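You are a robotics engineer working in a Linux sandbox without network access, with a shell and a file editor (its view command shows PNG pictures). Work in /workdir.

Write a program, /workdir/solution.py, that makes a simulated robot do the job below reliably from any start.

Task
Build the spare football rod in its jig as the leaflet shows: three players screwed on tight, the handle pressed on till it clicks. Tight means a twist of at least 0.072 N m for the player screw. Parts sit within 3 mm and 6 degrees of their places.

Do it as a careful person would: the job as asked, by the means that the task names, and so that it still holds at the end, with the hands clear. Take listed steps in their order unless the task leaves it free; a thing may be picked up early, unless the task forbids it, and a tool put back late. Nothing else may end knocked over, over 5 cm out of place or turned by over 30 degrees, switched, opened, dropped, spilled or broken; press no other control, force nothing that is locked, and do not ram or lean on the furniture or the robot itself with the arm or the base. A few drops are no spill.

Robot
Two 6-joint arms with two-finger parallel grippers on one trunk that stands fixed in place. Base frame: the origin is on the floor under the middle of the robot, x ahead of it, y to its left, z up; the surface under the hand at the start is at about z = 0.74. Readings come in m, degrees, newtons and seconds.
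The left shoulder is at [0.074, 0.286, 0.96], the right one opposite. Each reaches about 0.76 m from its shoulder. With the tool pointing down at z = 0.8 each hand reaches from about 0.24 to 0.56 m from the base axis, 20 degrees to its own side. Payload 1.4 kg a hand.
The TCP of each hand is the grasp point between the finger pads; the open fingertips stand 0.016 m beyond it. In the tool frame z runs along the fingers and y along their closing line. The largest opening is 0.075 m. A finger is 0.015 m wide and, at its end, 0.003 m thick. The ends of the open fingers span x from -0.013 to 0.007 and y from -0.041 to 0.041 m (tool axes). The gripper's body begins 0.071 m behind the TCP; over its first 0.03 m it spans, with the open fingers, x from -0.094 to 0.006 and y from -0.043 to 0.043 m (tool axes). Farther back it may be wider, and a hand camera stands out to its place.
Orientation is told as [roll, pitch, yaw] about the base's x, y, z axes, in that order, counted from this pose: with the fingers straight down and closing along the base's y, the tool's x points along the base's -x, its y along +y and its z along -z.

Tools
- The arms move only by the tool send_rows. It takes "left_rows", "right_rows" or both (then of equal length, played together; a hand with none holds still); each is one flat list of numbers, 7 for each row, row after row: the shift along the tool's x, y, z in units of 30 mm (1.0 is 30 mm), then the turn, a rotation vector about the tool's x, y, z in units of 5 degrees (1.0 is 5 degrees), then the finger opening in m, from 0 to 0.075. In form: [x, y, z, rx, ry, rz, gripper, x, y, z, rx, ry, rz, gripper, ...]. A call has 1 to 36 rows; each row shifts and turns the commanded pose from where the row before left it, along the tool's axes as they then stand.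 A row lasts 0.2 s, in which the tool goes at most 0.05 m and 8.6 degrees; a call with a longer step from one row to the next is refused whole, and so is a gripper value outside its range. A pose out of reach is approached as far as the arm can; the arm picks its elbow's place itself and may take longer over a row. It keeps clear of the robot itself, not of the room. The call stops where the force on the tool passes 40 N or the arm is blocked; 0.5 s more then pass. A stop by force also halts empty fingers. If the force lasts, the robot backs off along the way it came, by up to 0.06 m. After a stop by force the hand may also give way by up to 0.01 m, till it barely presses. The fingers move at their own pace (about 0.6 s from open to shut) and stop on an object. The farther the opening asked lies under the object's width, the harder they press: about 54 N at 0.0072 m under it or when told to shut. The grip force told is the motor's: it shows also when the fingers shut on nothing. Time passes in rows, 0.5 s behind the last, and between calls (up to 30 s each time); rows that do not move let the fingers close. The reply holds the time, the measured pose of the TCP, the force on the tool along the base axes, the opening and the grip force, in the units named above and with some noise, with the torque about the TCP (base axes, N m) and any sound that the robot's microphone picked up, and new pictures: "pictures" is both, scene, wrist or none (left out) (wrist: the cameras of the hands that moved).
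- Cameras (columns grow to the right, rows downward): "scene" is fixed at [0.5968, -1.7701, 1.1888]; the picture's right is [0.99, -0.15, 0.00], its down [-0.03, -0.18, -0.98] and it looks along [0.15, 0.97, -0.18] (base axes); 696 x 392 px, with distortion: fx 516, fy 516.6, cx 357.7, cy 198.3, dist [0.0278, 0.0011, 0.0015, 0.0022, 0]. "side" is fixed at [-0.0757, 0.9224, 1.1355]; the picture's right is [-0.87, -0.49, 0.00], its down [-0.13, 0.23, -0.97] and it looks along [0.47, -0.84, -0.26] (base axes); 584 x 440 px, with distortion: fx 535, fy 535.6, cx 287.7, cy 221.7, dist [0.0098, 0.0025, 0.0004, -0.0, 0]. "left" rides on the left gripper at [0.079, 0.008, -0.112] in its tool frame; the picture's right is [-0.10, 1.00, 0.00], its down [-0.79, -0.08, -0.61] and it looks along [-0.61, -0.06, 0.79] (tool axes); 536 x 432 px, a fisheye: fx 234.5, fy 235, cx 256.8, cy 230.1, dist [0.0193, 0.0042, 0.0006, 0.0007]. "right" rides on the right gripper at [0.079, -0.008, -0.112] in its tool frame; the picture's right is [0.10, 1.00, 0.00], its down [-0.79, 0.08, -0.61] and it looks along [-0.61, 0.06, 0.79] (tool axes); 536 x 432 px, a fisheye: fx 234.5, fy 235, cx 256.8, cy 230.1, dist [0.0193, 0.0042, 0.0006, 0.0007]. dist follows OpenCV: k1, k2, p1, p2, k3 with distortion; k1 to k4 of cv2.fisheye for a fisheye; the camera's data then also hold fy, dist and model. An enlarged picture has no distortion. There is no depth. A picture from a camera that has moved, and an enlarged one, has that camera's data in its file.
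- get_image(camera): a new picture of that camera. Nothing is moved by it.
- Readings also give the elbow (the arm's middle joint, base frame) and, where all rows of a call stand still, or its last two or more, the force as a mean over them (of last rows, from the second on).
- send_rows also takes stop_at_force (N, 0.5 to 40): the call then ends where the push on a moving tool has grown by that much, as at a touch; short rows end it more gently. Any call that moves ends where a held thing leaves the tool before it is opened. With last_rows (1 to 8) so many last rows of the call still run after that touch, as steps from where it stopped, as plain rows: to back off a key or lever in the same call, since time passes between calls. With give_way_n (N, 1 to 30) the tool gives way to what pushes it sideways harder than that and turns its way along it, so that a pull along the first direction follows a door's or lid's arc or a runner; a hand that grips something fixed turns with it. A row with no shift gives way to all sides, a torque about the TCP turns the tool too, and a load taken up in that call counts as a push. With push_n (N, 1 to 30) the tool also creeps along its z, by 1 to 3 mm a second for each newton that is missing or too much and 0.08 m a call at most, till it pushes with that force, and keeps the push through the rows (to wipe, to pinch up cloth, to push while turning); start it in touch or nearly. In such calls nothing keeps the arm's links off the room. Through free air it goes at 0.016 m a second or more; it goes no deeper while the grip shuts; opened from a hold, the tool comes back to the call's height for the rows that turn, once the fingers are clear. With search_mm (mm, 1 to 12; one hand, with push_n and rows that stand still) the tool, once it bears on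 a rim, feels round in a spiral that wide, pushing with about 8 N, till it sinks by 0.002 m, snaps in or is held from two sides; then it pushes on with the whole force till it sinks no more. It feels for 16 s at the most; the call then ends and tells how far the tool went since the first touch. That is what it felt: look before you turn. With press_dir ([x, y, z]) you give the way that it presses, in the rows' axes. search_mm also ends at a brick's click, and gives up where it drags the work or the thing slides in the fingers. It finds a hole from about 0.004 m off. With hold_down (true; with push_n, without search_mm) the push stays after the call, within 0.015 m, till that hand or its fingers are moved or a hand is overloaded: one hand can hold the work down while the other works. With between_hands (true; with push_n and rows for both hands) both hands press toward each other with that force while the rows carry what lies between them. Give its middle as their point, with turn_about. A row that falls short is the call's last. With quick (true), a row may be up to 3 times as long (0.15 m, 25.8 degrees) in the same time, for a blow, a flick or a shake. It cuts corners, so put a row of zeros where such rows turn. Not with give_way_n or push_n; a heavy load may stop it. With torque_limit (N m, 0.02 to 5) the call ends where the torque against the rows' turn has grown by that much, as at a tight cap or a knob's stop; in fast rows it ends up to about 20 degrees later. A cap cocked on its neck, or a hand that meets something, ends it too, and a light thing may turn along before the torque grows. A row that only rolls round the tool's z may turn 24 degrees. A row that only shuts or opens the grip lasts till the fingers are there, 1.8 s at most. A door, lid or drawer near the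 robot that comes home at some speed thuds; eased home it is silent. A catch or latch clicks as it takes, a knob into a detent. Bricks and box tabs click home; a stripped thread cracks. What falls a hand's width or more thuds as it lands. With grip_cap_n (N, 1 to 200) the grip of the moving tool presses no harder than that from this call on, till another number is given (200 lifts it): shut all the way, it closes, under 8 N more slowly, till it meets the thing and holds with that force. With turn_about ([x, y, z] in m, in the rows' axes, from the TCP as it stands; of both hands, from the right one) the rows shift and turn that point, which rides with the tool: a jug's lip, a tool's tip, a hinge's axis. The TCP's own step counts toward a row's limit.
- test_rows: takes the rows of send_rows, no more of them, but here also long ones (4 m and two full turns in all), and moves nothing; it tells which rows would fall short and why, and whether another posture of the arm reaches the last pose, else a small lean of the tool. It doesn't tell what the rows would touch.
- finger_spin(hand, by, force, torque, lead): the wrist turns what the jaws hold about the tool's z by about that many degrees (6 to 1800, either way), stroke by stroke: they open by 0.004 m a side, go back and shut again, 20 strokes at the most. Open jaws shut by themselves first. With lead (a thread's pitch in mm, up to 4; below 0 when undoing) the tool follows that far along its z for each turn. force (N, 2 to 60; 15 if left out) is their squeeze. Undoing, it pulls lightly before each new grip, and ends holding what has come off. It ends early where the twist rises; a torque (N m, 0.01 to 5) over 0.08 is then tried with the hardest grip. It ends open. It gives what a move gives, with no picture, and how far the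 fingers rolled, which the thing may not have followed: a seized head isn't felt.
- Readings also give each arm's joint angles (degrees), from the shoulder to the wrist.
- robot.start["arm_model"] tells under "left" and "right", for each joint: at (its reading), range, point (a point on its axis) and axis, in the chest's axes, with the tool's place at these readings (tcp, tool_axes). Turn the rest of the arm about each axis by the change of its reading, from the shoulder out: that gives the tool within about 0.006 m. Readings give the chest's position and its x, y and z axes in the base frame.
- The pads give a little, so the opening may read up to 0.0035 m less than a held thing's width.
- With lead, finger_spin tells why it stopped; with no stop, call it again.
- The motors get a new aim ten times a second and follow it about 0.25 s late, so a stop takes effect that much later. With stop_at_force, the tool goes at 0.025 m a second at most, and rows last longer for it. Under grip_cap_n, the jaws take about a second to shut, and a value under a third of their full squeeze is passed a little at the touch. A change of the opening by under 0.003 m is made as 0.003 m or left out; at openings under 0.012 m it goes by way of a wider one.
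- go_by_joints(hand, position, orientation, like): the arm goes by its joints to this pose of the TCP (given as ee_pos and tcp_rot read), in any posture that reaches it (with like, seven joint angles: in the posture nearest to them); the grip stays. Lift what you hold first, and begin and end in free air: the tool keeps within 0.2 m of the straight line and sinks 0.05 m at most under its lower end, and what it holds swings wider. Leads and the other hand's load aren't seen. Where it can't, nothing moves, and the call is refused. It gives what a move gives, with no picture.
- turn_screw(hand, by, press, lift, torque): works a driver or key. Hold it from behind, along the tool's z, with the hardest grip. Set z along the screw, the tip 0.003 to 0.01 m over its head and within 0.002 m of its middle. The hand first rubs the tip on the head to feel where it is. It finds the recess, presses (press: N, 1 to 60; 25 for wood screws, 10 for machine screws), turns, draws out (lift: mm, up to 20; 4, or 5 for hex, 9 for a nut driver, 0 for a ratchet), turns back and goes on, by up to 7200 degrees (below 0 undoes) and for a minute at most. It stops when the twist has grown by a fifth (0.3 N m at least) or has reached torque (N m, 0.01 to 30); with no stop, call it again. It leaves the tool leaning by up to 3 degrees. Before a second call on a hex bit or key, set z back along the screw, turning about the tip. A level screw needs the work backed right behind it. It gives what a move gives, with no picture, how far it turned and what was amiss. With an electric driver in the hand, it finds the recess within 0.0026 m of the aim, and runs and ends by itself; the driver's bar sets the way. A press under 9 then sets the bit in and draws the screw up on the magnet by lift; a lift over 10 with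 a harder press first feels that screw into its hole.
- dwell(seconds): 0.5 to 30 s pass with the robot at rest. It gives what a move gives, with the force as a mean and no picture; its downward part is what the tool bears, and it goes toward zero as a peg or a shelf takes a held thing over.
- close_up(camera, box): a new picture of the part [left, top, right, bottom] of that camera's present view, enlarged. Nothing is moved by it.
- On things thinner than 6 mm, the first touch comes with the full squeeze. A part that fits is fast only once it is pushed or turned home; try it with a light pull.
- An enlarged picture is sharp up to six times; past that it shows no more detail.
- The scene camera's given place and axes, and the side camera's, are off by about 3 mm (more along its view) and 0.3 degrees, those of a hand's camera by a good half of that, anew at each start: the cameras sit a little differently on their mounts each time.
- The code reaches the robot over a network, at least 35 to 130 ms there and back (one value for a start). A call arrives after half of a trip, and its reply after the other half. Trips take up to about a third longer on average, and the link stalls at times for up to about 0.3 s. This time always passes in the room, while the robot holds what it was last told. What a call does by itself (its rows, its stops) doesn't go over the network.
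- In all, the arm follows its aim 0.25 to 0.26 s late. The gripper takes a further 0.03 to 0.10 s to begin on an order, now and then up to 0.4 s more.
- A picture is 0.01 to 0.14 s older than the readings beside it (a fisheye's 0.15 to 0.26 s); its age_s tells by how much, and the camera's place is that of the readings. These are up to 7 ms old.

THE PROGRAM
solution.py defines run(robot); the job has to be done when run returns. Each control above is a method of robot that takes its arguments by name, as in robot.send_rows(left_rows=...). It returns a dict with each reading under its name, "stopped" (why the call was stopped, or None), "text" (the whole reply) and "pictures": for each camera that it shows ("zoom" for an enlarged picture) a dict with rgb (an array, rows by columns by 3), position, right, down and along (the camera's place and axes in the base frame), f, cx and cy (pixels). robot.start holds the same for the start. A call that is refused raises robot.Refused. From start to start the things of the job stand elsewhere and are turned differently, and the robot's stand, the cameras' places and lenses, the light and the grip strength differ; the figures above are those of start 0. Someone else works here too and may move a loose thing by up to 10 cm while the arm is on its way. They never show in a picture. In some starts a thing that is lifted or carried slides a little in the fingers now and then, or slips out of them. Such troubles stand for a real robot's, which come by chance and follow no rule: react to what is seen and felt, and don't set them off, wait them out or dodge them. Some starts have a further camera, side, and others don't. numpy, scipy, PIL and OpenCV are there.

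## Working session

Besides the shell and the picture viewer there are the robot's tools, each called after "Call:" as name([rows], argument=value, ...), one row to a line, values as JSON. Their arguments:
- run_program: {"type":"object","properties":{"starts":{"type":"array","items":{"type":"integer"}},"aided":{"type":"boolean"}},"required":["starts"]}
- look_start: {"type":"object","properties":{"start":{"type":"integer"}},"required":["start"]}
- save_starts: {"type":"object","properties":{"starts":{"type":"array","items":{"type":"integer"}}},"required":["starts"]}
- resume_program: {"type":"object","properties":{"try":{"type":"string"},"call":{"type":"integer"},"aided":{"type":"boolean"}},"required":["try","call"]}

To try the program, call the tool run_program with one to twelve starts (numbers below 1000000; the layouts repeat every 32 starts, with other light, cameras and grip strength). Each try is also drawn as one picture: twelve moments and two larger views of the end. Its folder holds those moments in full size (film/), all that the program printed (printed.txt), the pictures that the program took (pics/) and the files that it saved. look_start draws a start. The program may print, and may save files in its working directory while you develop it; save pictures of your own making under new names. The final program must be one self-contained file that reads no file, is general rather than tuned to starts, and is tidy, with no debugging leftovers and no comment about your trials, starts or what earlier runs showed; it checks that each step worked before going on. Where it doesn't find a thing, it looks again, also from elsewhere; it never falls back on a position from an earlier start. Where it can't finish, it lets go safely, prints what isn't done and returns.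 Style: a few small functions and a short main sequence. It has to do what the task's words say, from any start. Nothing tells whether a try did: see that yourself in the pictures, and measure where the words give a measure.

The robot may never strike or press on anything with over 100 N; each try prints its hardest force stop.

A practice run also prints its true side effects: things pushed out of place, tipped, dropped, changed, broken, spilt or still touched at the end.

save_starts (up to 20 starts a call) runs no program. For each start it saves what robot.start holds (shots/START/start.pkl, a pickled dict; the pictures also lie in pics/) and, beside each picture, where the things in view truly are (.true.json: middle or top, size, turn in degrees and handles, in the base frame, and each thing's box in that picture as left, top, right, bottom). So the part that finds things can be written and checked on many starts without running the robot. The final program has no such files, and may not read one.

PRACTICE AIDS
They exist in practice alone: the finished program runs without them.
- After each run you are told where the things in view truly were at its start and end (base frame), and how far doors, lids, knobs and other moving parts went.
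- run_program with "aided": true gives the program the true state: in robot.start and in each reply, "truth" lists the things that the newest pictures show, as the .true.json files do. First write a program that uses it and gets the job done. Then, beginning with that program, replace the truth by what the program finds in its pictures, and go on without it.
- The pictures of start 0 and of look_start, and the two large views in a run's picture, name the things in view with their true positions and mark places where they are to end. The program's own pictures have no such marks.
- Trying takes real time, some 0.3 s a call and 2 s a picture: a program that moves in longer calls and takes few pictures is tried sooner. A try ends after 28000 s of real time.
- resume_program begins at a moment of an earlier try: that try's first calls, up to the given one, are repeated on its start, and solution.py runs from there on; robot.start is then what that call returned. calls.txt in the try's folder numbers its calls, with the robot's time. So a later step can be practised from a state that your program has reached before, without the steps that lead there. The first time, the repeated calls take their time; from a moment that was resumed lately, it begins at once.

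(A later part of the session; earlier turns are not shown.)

```bash
cd /workdir && cat src/a_geometry.py src/b_vision.py
```

```text
"""Builds the spare football rod in its jig: back halves, rod, front halves, screws, handle.

Everything is placed in the jig's frame: the origin lies on the rod's line in the middle nest,
x points to the players' heads, y along the rod to the stop and z up. Lengths are in m and angles
in degrees, but shapes are written in mm. Parts are found by fitting their outlines to the hand
cameras' pictures; the jig's outline tells each arm where it truly is.
"""
import itertools
import time

import cv2
import numpy as np
from scipy.spatial.transform import Rotation

MM = 0.001
X, Y, Z = np.eye(3)
DOWN = np.diag([-1.0, 1.0, -1.0])
TABLE, BOARD = -49 * MM, -14 * MM
NESTS = (190 * MM, 0.0, -190 * MM)


class Trouble(Exception):
    """A step did not work."""


# ---------------------------------------------------------------- geometry

def unit(v):
    v = np.asarray(v, float)
    return v / np.maximum(np.linalg.norm(v, axis=-1, keepdims=True), 1e-12)


def pose(R=np.eye(3), p=(0, 0, 0)):
    T = np.zeros(np.broadcast_shapes(np.shape(R)[:-2], np.shape(p)[:-1]) + (4, 4))
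    T[..., :3, :3], T[..., :3, 3], T[..., 3, 3] = R, p, 1
    return T


def shift(x=0, y=0, z=0):
    return pose(p=np.stack(np.broadcast_arrays(x, y, z), -1))


def turn(axis, degrees):
    angle = np.radians(degrees)[..., None, None]
    cross = np.cross(np.eye(3), axis)
    return pose(np.eye(3) + np.sin(angle) * cross + (1 - np.cos(angle)) * cross @ cross)


def inv(T):
    R = np.swapaxes(T[..., :3, :3], -1, -2)
    return pose(R, -(R @ T[..., :3, 3:])[..., 0])


def apply(T, points):
    return np.asarray(points) @ np.swapaxes(T[..., :3, :3], -1, -2) + (T[:3, 3] if T.ndim == 2 else T[..., None, :3, 3])


def twist(move):
    """The pose that a shift and a rotation vector (radians) give."""
    return pose(Rotation.from_rotvec(move[..., 3:]).as_matrix(), move[..., :3])


def untwist(T):
    return np.concatenate([T[..., :3, 3], Rotation.from_matrix(T[..., :3, :3]).as_rotvec()], -1)


def apart(A, B):
    """Distance and angle between two poses."""
    move = untwist(inv(A) @ B)
    return np.linalg.norm(move[..., :3], axis=-1), np.degrees(np.linalg.norm(move[..., 3:], axis=-1))


def between(A, B, steps):
    """Poses along the straight way from A to B, without A."""
    return A @ twist(np.outer(np.arange(1, steps + 1) / steps, untwist(inv(A) @ B)))


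def heading(T):
    return np.degrees(np.arctan2(T[..., 1, 0], T[..., 0, 0]))


def doubt(mm, degrees):
    """The covariance of a pose that is unsure by so much along and about its axes."""
    return np.diag(np.r_[np.ones(3) * mm * MM, np.radians(np.ones(3) * degrees)] ** 2)


def carried(T):
    """The matrix that retells a small move of a frame for the frame that lies at T in it."""
    R = T[:3, :3].T
    return np.block([[R, -R @ np.cross(np.eye(3), T[:3, 3])], [np.zeros((3, 3)), R]])


def hand_at(tip, yaw=0, tilt=0, lean=0):
    """The tool's pose with its fingertips at `tip`; tilt leans it over its camera, lean along its jaws."""
    return pose(p=tip) @ turn(Z, yaw) @ turn(X, lean) @ turn(Y, -np.asarray(tilt)) @ pose(DOWN) @ shift(z=-TIP)


# ---------------------------------------------------------------- kinematics

TIP = 16 * MM
SHOULDERS = {'left': (0.06, 0.3, 0.96), 'right': (0.06, -0.3, 0.96)}
UPPER, FORE, CRANK = 0.264, np.hypot(0.06, 0.245), np.arctan2(0.06, 0.245)
LINKS = ((Z, (0, 0, 0)), (Y, (0.02, 0, 0)), (Y, (0, 0, UPPER)), (Y, (-0.06, 0, 0.245)), (-X, (0, 0, 0.074)), (Z, (0, 0, 0)))
FLANGE = np.array([0.044, 0, 0.1663])
LIMITS = np.array([[-100, -30, 28, -84, -84, -115], [100, 110, 162, 85, 84, 115]])


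def frames(q):
    """The frame of each joint and of the tool, from the shoulder."""
    chain = [np.eye(4)]
    for k, (axis, offset) in enumerate(LINKS):
        chain.append(chain[-1] @ pose(p=offset) @ turn(axis, q[..., k]))
    return chain[1:] + [chain[-1] @ pose(p=FLANGE)]


def forward(q):
    return frames(q)[-1]


def inverse(T):
    """Joint angles for a tool pose told from the shoulder; out of reach, the elbow comes out straight."""
    wrist = T[..., :3, 3] - T[..., :3, :3] @ FLANGE
    yaw = np.degrees(np.arctan2(wrist[..., 1], wrist[..., 0]))
    local = turn(Z, -yaw) @ T
    pitch = np.arctan2(local[..., 0, 2], local[..., 2, 2]) % (2 * np.pi)
    side = np.degrees(np.arcsin(np.clip(local[..., 1, 2], -1, 1)))
    roll = heading(turn(X, side) @ turn(Y, -np.degrees(pitch)) @ local)
    out = np.hypot(wrist[..., 0], wrist[..., 1]) - 0.02 - 0.074 * np.sin(pitch)
    up = wrist[..., 2] - 0.074 * np.cos(pitch)
    bend = np.arccos(np.clip((out ** 2 + up ** 2 - UPPER ** 2 - FORE ** 2) / (2 * UPPER * FORE), -1, 1))
    shoulder = np.degrees(np.arctan2(out, up) - np.arctan2(FORE * np.sin(bend), UPPER + FORE * np.cos(bend)))
    elbow = np.degrees(bend + CRANK)
    return np.stack([yaw, shoulder, elbow, np.degrees(pitch) - shoulder - elbow, side, roll], -1)


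def jacobian(q):
    """The tool's small moves, in its own axes, for a degree of each joint."""
    return untwist(inv(forward(q)) @ forward(q + 0.01 * np.eye(6))).T / 0.01


def spare(q):
    """How many degrees the joints keep from their limits."""
    return np.minimum(q - LIMITS[0], LIMITS[1] - q).min(-1)


# ---------------------------------------------------------------- outlines and how they are fitted

ANY, DARK, LIGHT = (0, 0, 0), (-.58, -.58, -.58), (.58, .58, .58)
BLUE, WARM, RED = (-.9, -.2, .5), (.7, 0, -.7), (.5, -.9, -.4)


class Shape:
    """A thing's edges and solid boxes. An edge point holds its place, its tangent, the normals of the two
    faces that meet there, the radius of their fillet and how the thing's colour differs from what lies behind."""

    def __init__(self, step=2.0):
        self.step, self.rows, self.solids, self.dark = step, np.zeros((0, 16)), [], []

    def add(self, points, tangent, n1, n2, radius, tone):
        columns = [points * MM, tangent, n1, n2, [radius * MM], tone]
        self.rows = np.vstack([self.rows, np.hstack([np.broadcast_to(c, (len(points), np.shape(c)[-1])) for c in columns])])

    def edge(self, a, b, n1, n2, radius=0, tone=ANY, step=None):
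        a, b = np.array(a, float), np.array(b, float)
        n = max(1, int(np.linalg.norm(b - a) / (step or self.step) + 0.37))
        self.add(a + np.outer((np.arange(n) + 0.5) / n, b - a), unit(b - a), unit(n1), unit(n2), radius, tone)

    def solid(self, a, b, inset=0):
        self.solids.append(np.array([np.minimum(a, b) + inset, np.maximum(a, b) - inset]) * MM)

    def box(self, a, b, radius=0, tone=ANY, step=None):
        self.solid(a, b, 0.35 * radius)
        if tone == DARK:
            self.dark.append(self.solids[-1])
        corner = np.array([np.minimum(a, b) + radius, np.maximum(a, b) - radius], float)
        for (j, k), sj, sk in itertools.product(((1, 2), (2, 0), (0, 1)), (0, 1), (0, 1)):
            ends = corner.copy()
            ends[:, j], ends[:, k] = corner[sj, j], corner[sk, k]
            self.edge(*ends, np.eye(3)[j] * (2 * sj - 1), np.eye(3)[k] * (2 * sk - 1), radius, tone, step)

    def ring(self, centre, radius, normal=Z, tone=ANY, n=16, hole=False):
        """The rim of a round face, or of a hole in a face."""
        u = unit(np.cross(normal, (0.3, 0.5, 0.7)))
        angle = np.arange(n)[:, None] * 2 * np.pi / n
        out = np.cos(angle) * u + np.sin(angle) * np.cross(normal, u)
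        self.add(centre + radius * out, np.cross(normal, out), normal, unit(normal + 0.01 * out) if hole else out, 0, tone)

    def tube(self, a, b, radius, tone=ANY, step=None):
        u = unit(np.cross(np.subtract(b, a), (0.3, 0.5, 0.7)))
        v = np.cross(unit(np.subtract(b, a)), u)
        for n1, n2 in ((u, v), (v, -u), (-u, -v), (-v, u)):
            self.edge(a, b, n1, n2, radius, tone, step)


def project(lens, points):
    """The pixels of points that are told in the camera's own axes."""
    off = np.maximum(np.linalg.norm(points[..., :2], axis=-1, keepdims=True), 1e-9)
    if lens.get('model') == 'fisheye':
        angle = np.arctan2(off, points[..., 2:])
        out = angle * np.polyval(np.r_[lens['dist'][::-1], 1], angle ** 2)
    else:
        out = off / np.maximum(points[..., 2:], MM)
    return points[..., :2] / off * out * (lens['f'], lens.get('fy', lens['f'])) + (lens['cx'], lens['cy'])


def sample(image, pixels):
    return cv2.remap(image, pixels.astype(np.float32), None, cv2.INTER_LINEAR, borderMode=cv2.BORDER_REPLICATE)


class View:
    """A picture, the pose `eye` of its camera, and the pixels that the hand leaves `free`."""

    def __init__(self, picture, eye):
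        self.lens, self.eye = picture, eye
        self.rgb = picture['rgb'].astype(np.float32)
        self.free = np.zeros(self.rgb.shape[:2], np.uint8)
        self.free[3:-3, 3:-3] = 1

    def project(self, points):
        return project(self.lens, (points - self.eye[:3, 3]) @ self.eye[:3, :3])

    def sees(self, pixels):
        rows, columns = self.free.shape
        return self.free[np.clip(pixels[..., 1], 0, rows - 1).astype(int), np.clip(pixels[..., 0], 0, columns - 1).astype(int)] > 0

    def cover(self, points, margin):
        """Leaves out what the hull of these points hides."""
        hull = cv2.convexHull(np.clip(self.project(points), -3000, 3000).astype(np.int32))
        cv2.fillConvexPoly(self.free, hull, 0)
        cv2.polylines(self.free, [hull], True, 0, 2 * margin)

    def plan(self, low, high, z, step):
        """The level plane at z as seen from above: its points, their colours and which of them are in view."""
        x, y = np.meshgrid(np.arange(low[0], high[0], step), np.arange(low[1], high[1], step), indexing='ij')
        points = np.stack([x, y, np.full(x.shape, z)], -1)
        pixels = self.project(points)
        return points, sample(self.rgb, pixels), self.sees(pixels)


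def behind(points, eye, solids, inset):
    """Which of the points one of the boxes hides from the eye."""
    if not len(solids):
        return np.zeros(len(points), bool)
    t = (np.array(solids) + [[inset], [-inset]] - points[:, None, None]) / ((eye - points)[:, None, None] + 1e-12)
    near, far = t.min(2).max(2), t.max(2).min(2)
    return ((near < far) & (far > 0) & (near < 1)).any(1)


def outline(view, shape, T, others=()):
    """The edge points that show when the shape lies at T: place on the shape, pixel, outward normal, tone."""
    eye = apply(inv(T), view.eye[:3, 3])
    rows = shape.rows[view.sees(view.project(apply(T, shape.rows[:, :3])))]
    points, tangent, n1, n2, radius, tone = np.split(rows, [3, 6, 9, 12, 13], 1)
    ray = unit(eye - points)
    f1, f2 = (n1 * ray).sum(1), (n2 * ray).sum(1)
    rim, hole = f1 * f2 < 0, ((n1 * n2).sum(1) > 0.99) & (f1 > 0.15)
    crease = (np.minimum(f1, f2) > 0.12) & (radius[:, 0] == 0)
    out = unit(np.cross(tangent, ray))
    out *= np.sign((out * np.where(hole[:, None], n2 - n1, n1 + n2)).sum(1, keepdims=True) + 1e-15)
    points = points + radius * out
    pixels = view.project(apply(T, points))
    normal = unit(view.project(apply(T, points + 0.1 * MM * tangent)) - pixels)[:, ::-1] * (1, -1)
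    normal *= np.sign((normal * (view.project(apply(T, points + 0.1 * MM * out)) - pixels)).sum(1, keepdims=True))
    keep = (rim | hole | crease) & view.sees(pixels) & (np.abs((ray * tangent).sum(1)) < 0.96)
    keep[keep] = ~behind(points[keep], eye, shape.solids, 0.25 * MM)
    black = keep & (tone == DARK).all(1) & ~hole
    keep[black] = ~behind((points + 0.6 * MM * out)[black], (points - 0.03 * ray)[black], shape.dark, 0)
    for other, place in others:
        keep[keep] = ~behind(apply(inv(place) @ T, points[keep]), apply(inv(place), view.eye[:3, 3]), other.solids, -0.5 * MM)
    return points[keep], pixels[keep], normal[keep], (tone * (rim | hole)[:, None])[keep]


def motion(view, T, points, pixels):
    """How the points' pixels follow each of the six small moves of the shape."""
    return np.moveaxis(view.project(apply(T @ twist(np.eye(6) * 1e-5), points)) - pixels, 0, -1) / 1e-5


def contrast(step, tone):
    """How much a colour step, inside less outside, looks like the edge that is expected."""
    return np.where(tone.any(-1), np.maximum((step * tone).sum(-1), 0), 0.7 * np.linalg.norm(step, axis=-1))


def search(view, shape, T, unsure, others=(), tries=1500):
    """Places a shape roughly: ever narrower random tries, scored on ever sharper copies of the picture."""
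    rng = np.random.default_rng(0)
    seen = outline(view, shape, T, others)
    if len(seen[0]) < 10:
        return T
    pick = rng.permutation(len(seen[0]))[:160]
    points, pixels, normal, tone = (part[pick] for part in seen)
    spread = np.linalg.cholesky(unsure)
    follow = motion(view, T, points, pixels) @ spread
    width = np.sqrt((follow ** 2).sum((1, 2)).mean() / 2)
    moves = np.vstack([np.zeros(6), rng.normal(size=(tries, 6))])
    for shrink in (0.4, 0.2, 0.1, 0.05):
        blur = float(np.clip(width * shrink * 0.5, 1.2, 7))
        image = cv2.GaussianBlur(view.rgb, (0, 0), blur * 0.7)
        at = pixels + np.einsum('nij,mj->mni', follow, moves)
        strength = contrast(sample(image, at - blur * normal) - sample(image, at + blur * normal), tone)
        best = moves[np.argsort(0.003 * (moves ** 2).sum(1) - (strength / (strength + 40)).mean(1))[:15]]
        moves = np.vstack([best, best[rng.integers(15, size=tries // 2)] + rng.normal(size=(tries // 2, 6)) * shrink])
    return T @ twist(spread @ best[0])


def peaks(view, pixels, normal, tone, reach):
    """The edges of the picture that lie across each outline point: their offsets and strengths (0 to 1)."""
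    k = np.arange(-reach - 2, reach + 3)
    line = pixels[:, None] + k[:, None] * normal[:, None]
    colour = sum(sample(view.rgb, line + side * normal[:, None, ::-1] * (1, -1)) for side in (-1.5, 0, 1.5)) / 3
    step = contrast(colour[:, :-2] - colour[:, 2:], tone[:, None])
    before, here, after = step[:, :-2], step[:, 1:-1], step[:, 2:]
    top = (here >= before) & (here > after) & (here > 4)
    offset = k[2:-2] + 0.5 * (after - before) / np.maximum(2 * here - before - after, 1e-6)
    return top * offset, top * here / (here + 15) * np.sqrt(here / (here.max(1, keepdims=True) + 1e-6))


def fit(view, shape, T, unsure, others=(), rough=True):
    """Places a shape on the picture's edges. Gives its pose, the share of its outline that was found,
    and the information that the picture holds about the pose."""
    start, prior = T, np.linalg.inv(unsure)
    if rough:
        T = search(view, shape, T, unsure, others)
    for reach in (8, 5, 3):
        points, pixels, normal, tone = outline(view, shape, T, others)
        if len(points) < 10:
            return start, 0.0, np.zeros((6, 6))
        follow = np.einsum('ni,nij->nj', normal, motion(view, T, points, pixels))
        offset, strength = peaks(view, pixels, normal, tone, reach)
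        gone, move = untwist(inv(start) @ T), np.zeros(6)
        for width in np.geomspace(reach * 0.6, max(0.6, reach * 0.2), 6):
            weight = strength * np.exp(-0.5 * ((offset - (follow @ move)[:, None]) / width) ** 2)
            weight /= (weight.sum(1, keepdims=True) + 0.15) * max(1.0, width) ** 2
            information = follow.T * weight.sum(1) @ follow
            move = np.linalg.solve(information + prior, follow.T @ (weight * offset).sum(1) - prior @ gone)
        T = T @ twist(move)
    found = ((np.abs(offset - (follow @ move)[:, None]) < 1.3) & (strength > 0.25)).any(1)
    return T, found.mean(), information
```

```bash
cd /workdir && cat src/c_shapes.py src/d_arm.py
```

```text
# ---------------------------------------------------------------- the things' shapes

def jig_shape():
    shape = Shape(3)
    for y in np.array(NESTS) / MM:
        for side in (1, -1):
            shape.box((-22.5, y + side * 15.55, -14), (21.25, y + side * 20.05, -9.1), 0.9, DARK)
            shape.box((16.8, y + side * 11.3, -14), (21.25, y + side * 15.55, -9.1), 0.9, DARK)
            shape.box((-77, y + side * 11.7, -14), (-62.15, y + side * 15.65, -3.05), 0.9, DARK)
        shape.box((-81.25, y - 15.65, -14), (-77, y + 15.65, -3.05), 0.9, DARK)
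        shape.box((-77, y - 11, -14), (-58.1, y + 11, -8.2), 0.9, DARK)
    shape.box((-91.55, -234, -32), (48.45, 288, -14), 1.5, ANY, 6)
    shape.box((-20.6, 270.1, -14), (18.4, 286.4, 13), 1.5, WARM)
    return shape


def half_shape(up):
    """A player's front (up = 1) or back (-1) half, from the rod's line on its parting face, head to x."""
    shape, top = Shape(), up * 14
    shape.box((-76, -10.75, 0), (-61, 10.75, up * 8), 0.2, DARK)
    shape.box((-61, -7.85, 0), (-37.3, 7.85, up * 6.6), 1.5, BLUE)
    shape.box((-37.3, -12.6, 0), (-22.1, 12.6, up * 10.5), 2, LIGHT)
    shape.solid((-22.1, -15, up * 8.2), (17, 15, top))
    shape.solid((17, -8, 0), (34, 8, up * 7))
    for x, out in ((-22.1, -X), (17, X)):
        groove = out[0] * 8.2
        shape.solid((x, -15, 0), (groove, 15, top))
        shape.edge((x, -15, 0), (x, 15, 0), out, -up * Z, 0, BLUE)
        shape.edge((x, -15, top), (x, 15, top), out, up * Z, 0, BLUE)
        shape.edge((groove, -15, 0), (groove, 15, 0), -out, -up * Z)
        for side in (1, -1):
            shape.edge((x, side * 15, 0), (x, side * 15, top), out, side * Y, 0, BLUE)
            shape.edge((x, side * 15, 0), (groove, side * 15, 0), -up * Z, side * Y, 0, BLUE)
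    for side in (1, -1):
        shape.edge((-22.1, side * 15, top), (17, side * 15, top), up * Z, side * Y, 0, BLUE)
    if up > 0:
        shape.ring((0, 0, 14), 2.7, Z, DARK, 16, hole=True)
        for x, out in ((-18.7, -X), (-13.4, X)):
            shape.edge((x, -14, 14), (x, 14, 14), Z, Z + 0.01 * out, 0, LIGHT, 1.5)
    else:
        shape.ring((0, 0, -7.5), 3.85, Z, WARM, 16, hole=True)
        shape.ring((26.2, 0, 0), 9.85, Z, ANY, 24)
    return shape


def handle_shape():
    """The handle, from its middle, with the bore to x."""
    shape = Shape(3)
    sides = turn(X, np.arange(-1, 8) * 45.0)[:, :3, 1]
    corners = turn(X, np.arange(9) * 45.0 - 22.5)[:, :3, 1] / np.cos(np.pi / 8)
    for before, side, a, b in zip(sides, sides[1:], corners, corners[1:]):
        shape.edge(15.45 * a - 46.7 * X, 15.45 * a + 46.7 * X, before, side, 0, WARM, 5)
        for out in (X, -X):
            shape.edge(15.45 * a + 46.7 * out, 15.45 * b + 46.7 * out, side, side + out, 0, WARM)
            shape.edge(12 * a + 50 * out, 12 * b + 50 * out, out, side + out, 0, WARM)
    shape.solid((-47, -15, -6.4), (47, 15, 6.4))
    shape.solid((-47, -10.9, -10.9), (47, 10.9, 10.9))
    shape.solid((-47, -6.4, -15), (47, 6.4, 15))
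    return shape


def rod_shape():
    """The rod, from its middle hole, with the plain end to x."""
    shape = Shape(1.5)
    shape.tube((-330, 0, 0), (270, 0, 0), 8, ANY, 8)
    shape.solid((-330, -7.4, -3), (270, 7.4, 3))
    shape.solid((-330, -5.6, -5.6), (270, 5.6, 5.6))
    shape.solid((-330, -3, -7.4), (270, 3, 7.4))
    return shape


def block_shape(*boxes, tone=WARM):
    shape = Shape(4)
    for low, high in boxes:
        shape.box(low, high, 0, tone)
    return shape


def tips_shape(opening):
    """The fingertips as the hand's own camera sees them."""
    shape = Shape(1)
    for side in (1, -1):
        y = side * opening / MM / 2
        shape.edge((6, y + side * 3, 14), (6, y + side * 6.5, -10), X, side * Y, 0, DARK)
        shape.edge((6, y + side * 0.5, 16), (6, y + side * 2.5, 16), X, Z, 0, DARK, 0.25)
        shape.edge((-8, y, 13), (-30, y, -9), -side * Y, Z - X, 0, DARK)
    return shape


JIG, BACK, FRONT, HANDLE, ROD = jig_shape(), half_shape(-1), half_shape(1), handle_shape(), rod_shape()
SCREW = block_shape(((0, -4.3, -4.3), (4, 4.3, 4.3)), ((4, -2.5, -2.5), (31, 2.5, 2.5)))
SCREW_BLOCK = block_shape(((-20, -50, 0), (20, 50, 20)))
TOOL_BLOCK = block_shape(((-52, -35, 0), (52, 35, 70)), ((-40, -40, 70), (40, 40, 235)))
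FINGER = np.array([(x, y, z) for z, back, thick in ((16, -6, 3), (-12, -34, 6.5), (-45, -70, 19), (-71, -94, 30))
                   for x in (6, back) for y in (0, thick)]) * MM
PALM = np.array(list(itertools.product((-94, 6), (-62, 62), (-71, -130)))) * MM
CAMERA = np.array([79, 0, -112]) * MM


def grid(low, high, step):
    """Points on the faces of a box."""
    points = np.array(list(itertools.product(*(np.linspace(a, b, int(np.ceil((b - a) / step)) + 1) for a, b in zip(low, high)))))
    return points[(np.isclose(points, low) | np.isclose(points, high)).any(1)]


BLADE = np.array([(x, y, z) for z in np.array([16, 13, 10, 6, 2, -3, -8, -14, -22, -32, -45, -58]) * MM
                  for back, thick in [[np.interp(-z, -FINGER[3::4, 2], FINGER[3::4, k]) for k in (0, 1)]]
                  for x in np.linspace(6 * MM, back, 4) for y in (0, thick)])
WRIST = np.vstack([grid(PALM.min(0), PALM.max(0), 0.034), grid((-0.075, -0.03, -0.2), (-0.013, 0.03, -0.13), 0.035),
                   CAMERA + grid((-0.012, -0.02, -0.012), (0.012, 0.02, 0.012), 0.024), CAMERA - (0.04, 0, 0)])


def finger(side, opening, points=FINGER):
    return points * (1, side, 1) + (0, side * opening / 2, 0)


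# ---------------------------------------------------------------- an arm

STICTION = np.array([0.28, 0.85, 0.5, 0.35, 0.45, 0.45])
PLAY = np.array([0.18, 0, 0, 0, 0, 0.35])
DRIFT = doubt(1.5, 0.5)
STRIDE = np.array([1.5, 1.5, 1.5, 2.5, 2.5, 3.5])


def camera_pose(picture):
    axes = np.array([picture['right'], picture['down'], picture['along']]).T
    return pose(Rotation.from_matrix(axes).as_matrix(), picture['position'])


class Arm:
    """An arm with its camera. Its readings are off, so a Kalman filter, fed with views of the jig, keeps an
    `error`: where the shoulder lies, the joints' offsets, and a rest that drifts as the tool moves."""

    def __init__(self, robot, hand):
        self.robot, self.hand, self.opening, self.parked = robot, hand, 0.075, False
        self.error = np.r_[np.subtract(SHOULDERS[hand], (0.5, 0.15, 0.74 - TABLE)), np.zeros(12)]
        self.unsure = np.diag(np.r_[0.1, 0.1, 0.005, 1, 1, 1, 3, 3, 3, np.sqrt(np.diag(DRIFT))] ** 2)
        self.q, self.slack = None, np.zeros(6)
        self.read(robot.start)
        self.command = forward(self.q)
        self.lens = robot.start['pictures'][hand]
        self.mount, self.mount_error = inv(self.told) @ camera_pose(self.lens), np.eye(4)

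    def read(self, reply):
        self.reply, self.width = reply, reply[self.hand + '_grip_width']
        R = Rotation.from_euler('xyz', reply[self.hand + '_tcp_rot'], degrees=True).as_matrix()
        self.told = pose(R @ DOWN, reply[self.hand + '_ee_pos'])
        q = inverse(pose(p=-np.array(SHOULDERS[self.hand])) @ self.told)
        if self.q is not None:
            self.slack = np.clip(self.slack - (q - self.q), -PLAY, PLAY)
            distance, angle = apart(forward(self.q), forward(q))
            keep = np.r_[np.ones(9), np.full(6, np.exp(-(distance + angle * 0.003) / 0.2))]
            self.error *= keep
            self.unsure *= np.outer(keep, keep)
            self.unsure[9:, 9:] += DRIFT * (1 - keep[-1] ** 2) + doubt(0.2, 0.05)
        self.q = q

    def at(self, q):
        """Where the tool truly is at these readings."""
        return pose(p=self.error[:3]) @ forward(q + self.error[3:9]) @ twist(self.error[9:])

    def joints(self, T):
        """The readings at which the tool truly is at T."""
        return inverse(pose(p=-self.error[:3]) @ T @ inv(twist(self.error[9:]))) - self.error[3:9]

    @property
    def tool(self):
        return self.at(self.q + self.slack)

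    def effect(self):
        """How the tool follows each part of `error`."""
        return np.hstack([np.vstack([self.tool[:3, :3].T, np.zeros((3, 3))]), jacobian(self.q + self.error[3:9]), np.eye(6)])

    def doubt_of(self, T):
        """How unsure the arm is of where a thing that lies at T shows in its pictures."""
        effect = carried(inv(self.tool) @ T) @ self.effect()
        return effect @ self.unsure @ effect.T

    def learn(self, tool, information):
        """Takes in a measured pose of the tool."""
        noise = np.linalg.inv(information + np.linalg.inv(doubt(1000, 300))) + doubt(0.1, 0.05)
        before = self.error.copy()
        for _ in range(3):
            effect = self.effect()
            gain = self.unsure @ effect.T @ np.linalg.inv(effect @ self.unsure @ effect.T + noise)
            self.error = before + gain @ (untwist(inv(self.tool) @ tool) + effect @ (self.error - before))
        self.unsure -= gain @ effect @ self.unsure

    def reaches(self, q):
        """Whether these readings keep within the joints' ranges and off the beam under the shoulders."""
        x, _, z = np.moveaxis(apply(forward(q), [(-0.044, 0, -0.06), CAMERA]), -1, 0)
        return (spare(q) > 0) & (np.hypot(x + 0.01, np.maximum(z + 0.182, 0)) > (0.205, 0.15)).all(-1)

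    def rows(self, way):
        """The rows that lead the commanded pose through these poses. The robot rounds each; the next makes up for it."""
        rows, command = [], self.command
        for goal in way:
            distance, angle = apart(command, goal)
            for T in between(command, goal, int(max(distance / 0.048, angle / 8.4)) + 1):
                move = untwist(inv(command) @ T)
                move = np.r_[move[:3].round(4), np.radians(np.degrees(move[3:]).round(2))]
                command = command @ twist(move)
                rows.append((np.r_[move[:3] / 0.03, np.degrees(move[3:]) / 5, self.opening], command))
        return rows

    def send(self, aims, opening=None, **options):
        """Commands joint angles, one after the other."""
        self.opening = self.opening if opening is None else opening
        rows = self.rows(forward(np.atleast_2d(aims)))
        for first in range(0, len(rows), 36):
            numbers, commands = map(np.array, zip(*rows[first:first + 36]))
            order = {self.hand + '_rows': numbers.ravel().tolist()}
            if apart(self.command, commands)[0].max() > 0.03 and 'fall short' in self.robot.test_rows(**order)['text']:
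                raise Trouble('the arm cannot go that way')
            self.read(self.robot.send_rows(**order, **options))
            self.command = commands[-1]
            if self.reply['stopped']:
                reason = self.reply['stopped']
                self.relax()
                raise Trouble('the arm was stopped: %s' % reason)

    @property
    def aim(self):
        return inverse(self.command)

    def relax(self):
        """Commands the very pose that is read."""
        self.command = forward(self.q)
        self.read(self.robot.go_by_joints(hand=self.hand, position=self.reply[self.hand + '_ee_pos'],
                                          orientation=self.reply[self.hand + '_tcp_rot']))

    def follow(self, way, opening=None, **options):
        """Goes through these readings, each joint commanded ahead by as much as it sticks."""
        aims, lead, rest = [], np.clip(self.aim - self.q, -STICTION, STICTION), self.q + self.slack
        for q in way:
            moving = np.abs(q - rest) > 0.1
            lead = np.where(moving, np.sign(q - rest) * (0.9 * STICTION + PLAY), lead)
            rest = np.where(moving, q, rest)
            aims.append(q + lead)
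        self.send(aims, opening, **options)

    def glide(self, T, opening=None, step=0.012, **options):
        """Goes straight to T."""
        distance, angle = apart(self.tool, T)
        way = self.joints(between(self.tool, T, int(max(distance / step, angle / 5)) + 1))
        if spare(way).min() < -2.5:
            raise Trouble('a pose is out of reach')
        self.follow(way, opening, **options)

    def grip(self, opening, force=200):
        self.send([self.aim] * 3, opening, grip_cap_n=force)

    def look(self, points=None, margin=12):
        """The camera's whole picture, or an enlarged one of these points."""
        time.sleep(0.25)
        if points is None:
            picture = self.robot.get_image(camera=self.hand)['pictures'][self.hand]
        else:
            size = np.array(self.lens['rgb'].shape[1::-1])
            pixels = np.clip(project(self.lens, apply(inv(self.tool @ self.mount_error @ self.mount), points)), 0, size)
            half = np.clip(np.ptp(pixels, axis=0).max() / 2 + margin, 40, 150)
            middle = np.clip((pixels.min(0) + pixels.max(0)) / 2, half * 0.8, size - half * 0.8)
            box = np.clip([middle - half, middle + half], 0, size).astype(int).ravel().tolist()
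            picture = self.robot.close_up(camera=self.hand, box=box)['pictures']['zoom']
        held = self.mount_error @ inv(self.told) @ camera_pose(picture)
        view = View(picture, self.tool @ held)
        view.held, margin = held, int(picture['f'] / 90) + 1
        for side, k in itertools.product((1, -1), (0, 4, 8)):
            view.cover(apply(self.tool, finger(side, self.width)[k:k + 8]), margin)
        view.cover(apply(self.tool, PALM), margin)
        return view

    def fix(self, view, others=(), shape=JIG, guess=np.eye(4), unsure=None):
        """Finds the jig in the view and learns from it where the tool is; says whether that worked."""
        unsure = 2 * self.doubt_of(np.eye(4)) if unsure is None else unsure
        seen, share, information = fit(view, shape, guess, unsure, others)
        if share < 0.55:
            return False
        back = carried(inv(self.tool) @ seen)
        self.learn(inv(seen) @ self.tool, back.T @ information @ back / 4)
        view.eye = self.tool @ view.held
        return True

    def find_fingers(self):
        """Learns from the open fingertips how the camera truly sits on the hand."""
        view = self.look(apply(self.tool, [(0, side * 0.045, z) for side in (1, -1) for z in (TIP, -0.02)]))
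        view.free[3:-3, 3:-3] = 1
        seen, share, _ = fit(view, tips_shape(self.width), self.tool, doubt(2, 0.01))
        if share > 0.6:
            self.mount_error = inv(seen) @ self.tool @ self.mount_error
        return share > 0.6
```

```bash
cd /workdir && cat src/e_bench.py src/f_find.py dev/hooks.py dev/h.py dev/e6.py dev/e7.py
```

```text
# ---------------------------------------------------------------- the bench and the ways over it

class Thing:
    def __init__(self, shape, T):
        self.shape, self.T = shape, T

    def __iter__(self):
        return iter((self.shape, self.T))

    def boxes(self):
        return [apply(self.T, list(itertools.product(*solid.T))) for solid in self.shape.solids]

    def skin(self):
        return np.vstack([grid(*solid, 0.012) for solid in self.shape.solids])


class Relief:
    """How high things stand over each mm of the table, with three widths of margin."""
    CORNER, SIZE = np.array([-0.45, -0.85]), np.array([900, 1700])

    def __init__(self, things):
        top = np.full(self.SIZE, TABLE, np.float32)
        for box in sorted((box for thing in things for box in thing.boxes()), key=lambda box: box[:, 2].max()):
            cv2.fillConvexPoly(top, cv2.convexHull(self.cell(box)[:, ::-1].astype(np.int32)), box[:, 2].max())
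        self.tight, self.easy, self.wide = (cv2.dilate(top, np.ones((n, n), np.uint8)) for n in (2, 7, 25))
        self.wide += 6 * MM

    def cell(self, points):
        return np.clip((points[..., :2] - self.CORNER) / MM + 0.5, 0, self.SIZE - 1).astype(int)

    def room(self, heights, points):
        """How far each set of points stays above the things."""
        cell = self.cell(points)
        return (points[..., 2] - heights[cell[..., 0], cell[..., 1]]).min(-1)

    def admits(self, arm, q, opening, heights, load=None):
        """Whether the arm is in reach and clear at each of these readings; the fingers and their load keep over `heights`."""
        fine = arm.reaches(q)
        tool, chain = arm.at(q[fine]), frames(q[fine] + arm.error[3:9])
        forearm = np.linspace(chain[2][..., :3, 3], chain[3][..., :3, 3], 8, axis=-2) + arm.error[:3] - 0.05 * Z
        near = np.vstack([finger(1, opening, BLADE), finger(-1, opening, BLADE)] + ([] if load is None else [load]))
        fine[fine] = ((self.room(heights, apply(tool, near)) > 0) & (self.room(self.wide, apply(tool, WRIST)) > 0)
                      & (self.room(self.wide, forearm) > 0))
        return fine


class Bench:
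    """The two arms and all that is known to be on the table."""

    def __init__(self, robot):
        self.arms = [Arm(robot, 'left'), Arm(robot, 'right')]
        self.things = [Thing(JIG, np.eye(4))]

    def but(self, *skip):
        return [thing for thing in self.things if thing not in skip]

    def travel(self, arm, goal, held=None):
        """Takes the arm to these readings, over as low a way as is clear; the other arm makes room."""
        for other in self.arms:
            if other is not arm and not other.parked:
                self.park(other)
        self.route(arm, goal, held)
        arm.parked = False

    def park(self, arm):
        self.route(arm, np.array([55 if arm.hand == 'left' else -55, 0, 105, 75, 0, 0.0]))
        arm.parked = True

    def route(self, arm, goal, held=None):
        relief, rng = Relief(self.but(held)), np.random.default_rng(0)
        load = None if held is None else apply(inv(arm.tool) @ held.T, held.skin())
        for size in (0, 2, 4, 7, 11, 16, 24, 34):
            ends = np.array([arm.q, goal]) + size * (np.array([0, -1, 0, 0.5, 0, 0]) + 0.45 * rng.normal(size=(24, 2, 6)))
            ends[0] = np.array([arm.q, goal]) + size * np.array([0, -1, 0, 0.5, 0, 0])
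            for corners in ends[:1 if size == 0 else None]:
                corners = [arm.q, *corners, goal]
                way = np.vstack([np.linspace(a, b, int(np.abs((b - a) / STRIDE).max()) + 2)[1:] for a, b in zip(corners, corners[1:])])
                middle = np.minimum(*(apart(forward(way), forward(q))[0] for q in (arm.q, goal))) > 0.02
                if (relief.admits(arm, way[middle], arm.width, relief.wide, load).all()
                        and relief.admits(arm, way[:-1][~middle[:-1]][1:], arm.width, relief.tight, load).all()):
                    return arm.follow(np.vstack([way[1:-1:2], goal]))
        raise Trouble('no clear way was found')

    def look_at(self, point, distance, radius, aside=0):
        """An enlarged view of the table round a point, from as nearly above as an arm gets; `aside` picks another side."""
        relief, best = Relief(self.things), []
        for arm in self.arms:
            bearing = np.degrees(np.arctan2(*(point - arm.error[:3])[1::-1]))
            yaw, tilt = (a.ravel() for a in np.meshgrid(np.arange(-90, 91, 15.0), np.arange(-20, 51, 5.0)))
            hands = hand_at(np.zeros(3), bearing + yaw, tilt)
            sight = apply(hands, CAMERA + np.linspace(0, distance, 20)[:, None] * unit((-0.12, 0, 1)))
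            hands, sight = pose(p=point - sight[:, -1]) @ hands, sight + point - sight[:, -1:]
            q = arm.joints(hands)
            cost = np.abs(tilt + 7 - abs(aside) / 2) + 0.15 * np.abs(yaw - aside) + 8 * arm.parked
            cost += 30 * (relief.room(relief.tight, sight[:, :-3]) < 0) + 1000 * ~relief.admits(arm, q, arm.width, relief.wide)
            best.append((cost.min(), q[cost.argmin()], arm))
        cost, q, arm = min(best, key=lambda b: b[0])
        if cost > 1000:
            raise Trouble('no arm can look there')
        self.travel(arm, q)
        return arm, arm.look(point + radius * np.array([X, -X, Y, -Y]))


# ---------------------------------------------------------------- finding things

def find_jig(arm, view):
    """Matches a plan of the board, light wood with dark nests, for each likely error of the camera's axes."""
    step, eye = 3 * MM, view.eye
    corner = np.array([-0.105, -0.25])
    x, y = np.meshgrid(np.arange(corner[0], 0.065, step), np.arange(corner[1], 0.305, step), indexing='ij')
    board = np.full(x.shape, 0.4, np.float32)
    for (low, high), shade in [(JIG.solids[-2], 1)] + [(solid, 0) for solid in JIG.dark]:
        board[(x > low[0] - MM) & (x < high[0] + MM) & (y > low[1] - MM) & (y < high[1] + MM)] = shade
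    board -= cv2.GaussianBlur(board, (0, 0), 8)
    best = []
    for angles in itertools.product((-5, -2.5, 0, 2.5, 5), (-5, -2.5, 0, 2.5, 5), (-8, -4, 0, 4, 8)):
        view.eye = pose(Rotation.from_euler('xyz', angles, degrees=True).as_matrix() @ eye[:3, :3], eye[:3, 3])
        points, colour, seen = view.plan(corner - (0.15, 0.25), (0.2, 0.55), BOARD + 4 * MM, step)
        wood = np.log(np.maximum(colour[..., 0] - 0.5 * colour[..., 2], 0) + 20)
        wood = (wood - cv2.GaussianBlur(wood * seen, (0, 0), 8) / (cv2.GaussianBlur(seen * np.float32(1), (0, 0), 8) + 1e-3)) * seen
        match = cv2.matchTemplate(wood.astype(np.float32), board, cv2.TM_CCOEFF_NORMED)
        place = points[np.unravel_index(match.argmax(), match.shape)][:2] - corner
        best.append((match.max(), eye @ inv(view.eye) @ shift(*place)))
    view.eye = eye
    return any(arm.fix(view, guess=guess, unsure=doubt(4, 1.5)) for _, guess in sorted(best, key=lambda b: -b[0])[:3])


# ---- dev hooks
import pickle
np.set_printoptions(precision=2, suppress=True, linewidth=200)
LOG, MOVES, TRUTH = [], [], {}
def mm(T):
    d = untwist(T); return np.r_[d[:3] * 1000, np.degrees(d[3:])].round(1)
def keep(tag, view, arm, **more):
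    LOG.append(dict(tag=tag, lens=view.lens, eye=view.eye, free=np.packbits(view.free), held=view.held, tool=arm.tool, width=arm.width, hand=arm.hand, q=arm.q,
                    error=arm.error.copy(), unsure=arm.unsure.copy(), truth=view.truth if hasattr(view, 'truth') else None, **more))
def dump():
    pickle.dump(LOG, open('log.pkl', 'wb')); pickle.dump(MOVES, open('moves.pkl', 'wb'))
_send = Arm.send
def send_logged(self, aims, *a, **k):
    q0, aim0 = self.q, self.aim
    try:
        return _send(self, aims, *a, **k)
    finally:
        MOVES.append(dict(hand=self.hand, q0=q0, aim0=aim0, aims=np.atleast_2d(aims), q=self.q, aim=self.aim, force=self.reply[self.hand + '_force'], torque=self.reply[self.hand + '_torque'], told=self.told, width=self.width, clock=self.reply['clock']))
Arm.send = send_logged
class Spy:
    def __init__(self, robot):
        self._r, self.start, self.Refused, self.truth, self.n = robot, robot.start, robot.Refused, robot.start.get('truth'), 0
    def __getattr__(self, name):
        def call(**k):
            r = getattr(self._r, name)(**k); self.n += 1
            if r.get('truth'): self.truth = r['truth']
            return r
        return call
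_look = Arm.look
def look_logged(self, *a, **k):
    view = _look(self, *a, **k); view.truth = getattr(self.robot, 'truth', None); return view
Arm.look = look_logged
exec(open('/tmp/core.py').read()); exec(open('/workdir/dev/tools.py').read())

def run(robot):
    robot = Spy(robot)
    bench = Bench(robot)
    bench.things += [Thing(SCREW_BLOCK, shift(-.055, -.33, TABLE)), Thing(TOOL_BLOCK, shift(.06, -.48, TABLE)),
                     Thing(block_shape(((230, -350, 0), (400, 400, 270)), ((100, -350, 0), (180, 420, 35)), ((-130, 300, 0), (130, 460, 35))), shift(z=TABLE))]
    try:
        for a in bench.arms:
            print(find_jig(a, a.look()))
        for a, y in zip(bench.arms, (0.19, -0.19)):
            for k, (P, aside) in enumerate((((-.02, y, BOARD), 0), ((-.02, y * .4, BOARD), 70), ((-.02, y * .8, BOARD), -70))):
                arms = bench.arms
                T = None
                for tilt in (10, 20, 30, 40):
                    H = hand_at(np.zeros(3), aside - np.sign(y) * 20, tilt)
                    T = pose(p=P - apply(H, CAMERA + 0.24 * unit((-.25, 0, 1)))) @ H
                    if Relief(bench.things).admits(a, a.joints(T)[None], .075, Relief(bench.things).wide)[0]: break
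                else:
                    print('none'); continue
                bench.travel(a, a.joints(T))
                before = a.tool
                v = a.look(np.array(P) + [[-.07, -.13, 0], [.07, .13, 0], [-.07, .13, 0], [.07, -.13, 0]])
                print(a.hand, a.fix(v), mm(inv(before) @ a.tool), a.error[:3] * 1000, a.error[3:9]); keep('jig', v, a)
                if k == 0:
                    print('fingers', a.find_fingers(), mm(a.mount_error))
                    a.fix(a.look(np.array(P) + [[-.07, -.13, 0], [.07, .13, 0], [-.07, .13, 0], [.07, -.13, 0]]))
        for x, y in [(-.17, -.55), (-.17, -.33), (.08, -.33), (.1, -.6), (.17, -.2), (-.17, -.1), (-.17, .12), (.15, 0.05), (.15, .28), (-.17, .34), (0, .42)]:
            try:
                a, v = bench.look_at(np.array([x, y, TABLE]), 0.3, 0.125)
                keep('tile', v, a, P=(x, y))
            except Trouble as e:
                print(x, y, e)
    finally:
        dump()

def run(robot):
    robot = Spy(robot)
    bench = Bench(robot)
    bench.things += [Thing(SCREW_BLOCK, shift(-.055, -.33, TABLE)), Thing(TOOL_BLOCK, shift(.06, -.48, TABLE)),
                     Thing(block_shape(((230, -350, 0), (400, 400, 270)), ((-250, -700, 0), (250, 500, 40))), shift(z=TABLE))]
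    relief = Relief(bench.things); rng = np.random.default_rng(1)
    try:
        for a in bench.arms:
            find_jig(a, a.look())
        for a in bench.arms:
            n = 0
            while n < 26:
                P = np.array([-.025, rng.choice([-.19, 0, .19]), BOARD])
                H = hand_at(np.zeros(3), rng.uniform(-130, 130), rng.uniform(-25, 50), rng.normal() * 10)
                T = pose(p=P - apply(H, CAMERA + rng.uniform(.16, .26) * unit((-rng.uniform(.1, .5), 0, 1)))) @ H
                if not relief.admits(a, a.joints(T)[None], .075, relief.wide)[0]: continue
                n += 1
                try: bench.travel(a, a.joints(T))
                except Trouble as e: print(e); continue
                before = a.tool
                v = a.look(P + [[-.07, -.08, 0], [.07, .08, 0], [-.07, .08, 0], [.07, -.08, 0]])
                seen, share, info = fit(v, JIG, np.eye(4), 3 * a.doubt_of(np.eye(4)))
                keep('jig', v, a, true=inv(seen) @ a.tool, share=share, slack=a.slack.copy(), told=a.told, lead=a.aim - a.q)
                a.fix(v)
                if n % 9 == 1:
                    v = a.look(apply(a.tool, [(0, side * 0.045, z) for side in (1, -1) for z in (TIP, -0.02)])); keep('finger', v, a)
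    finally:
        dump()
```

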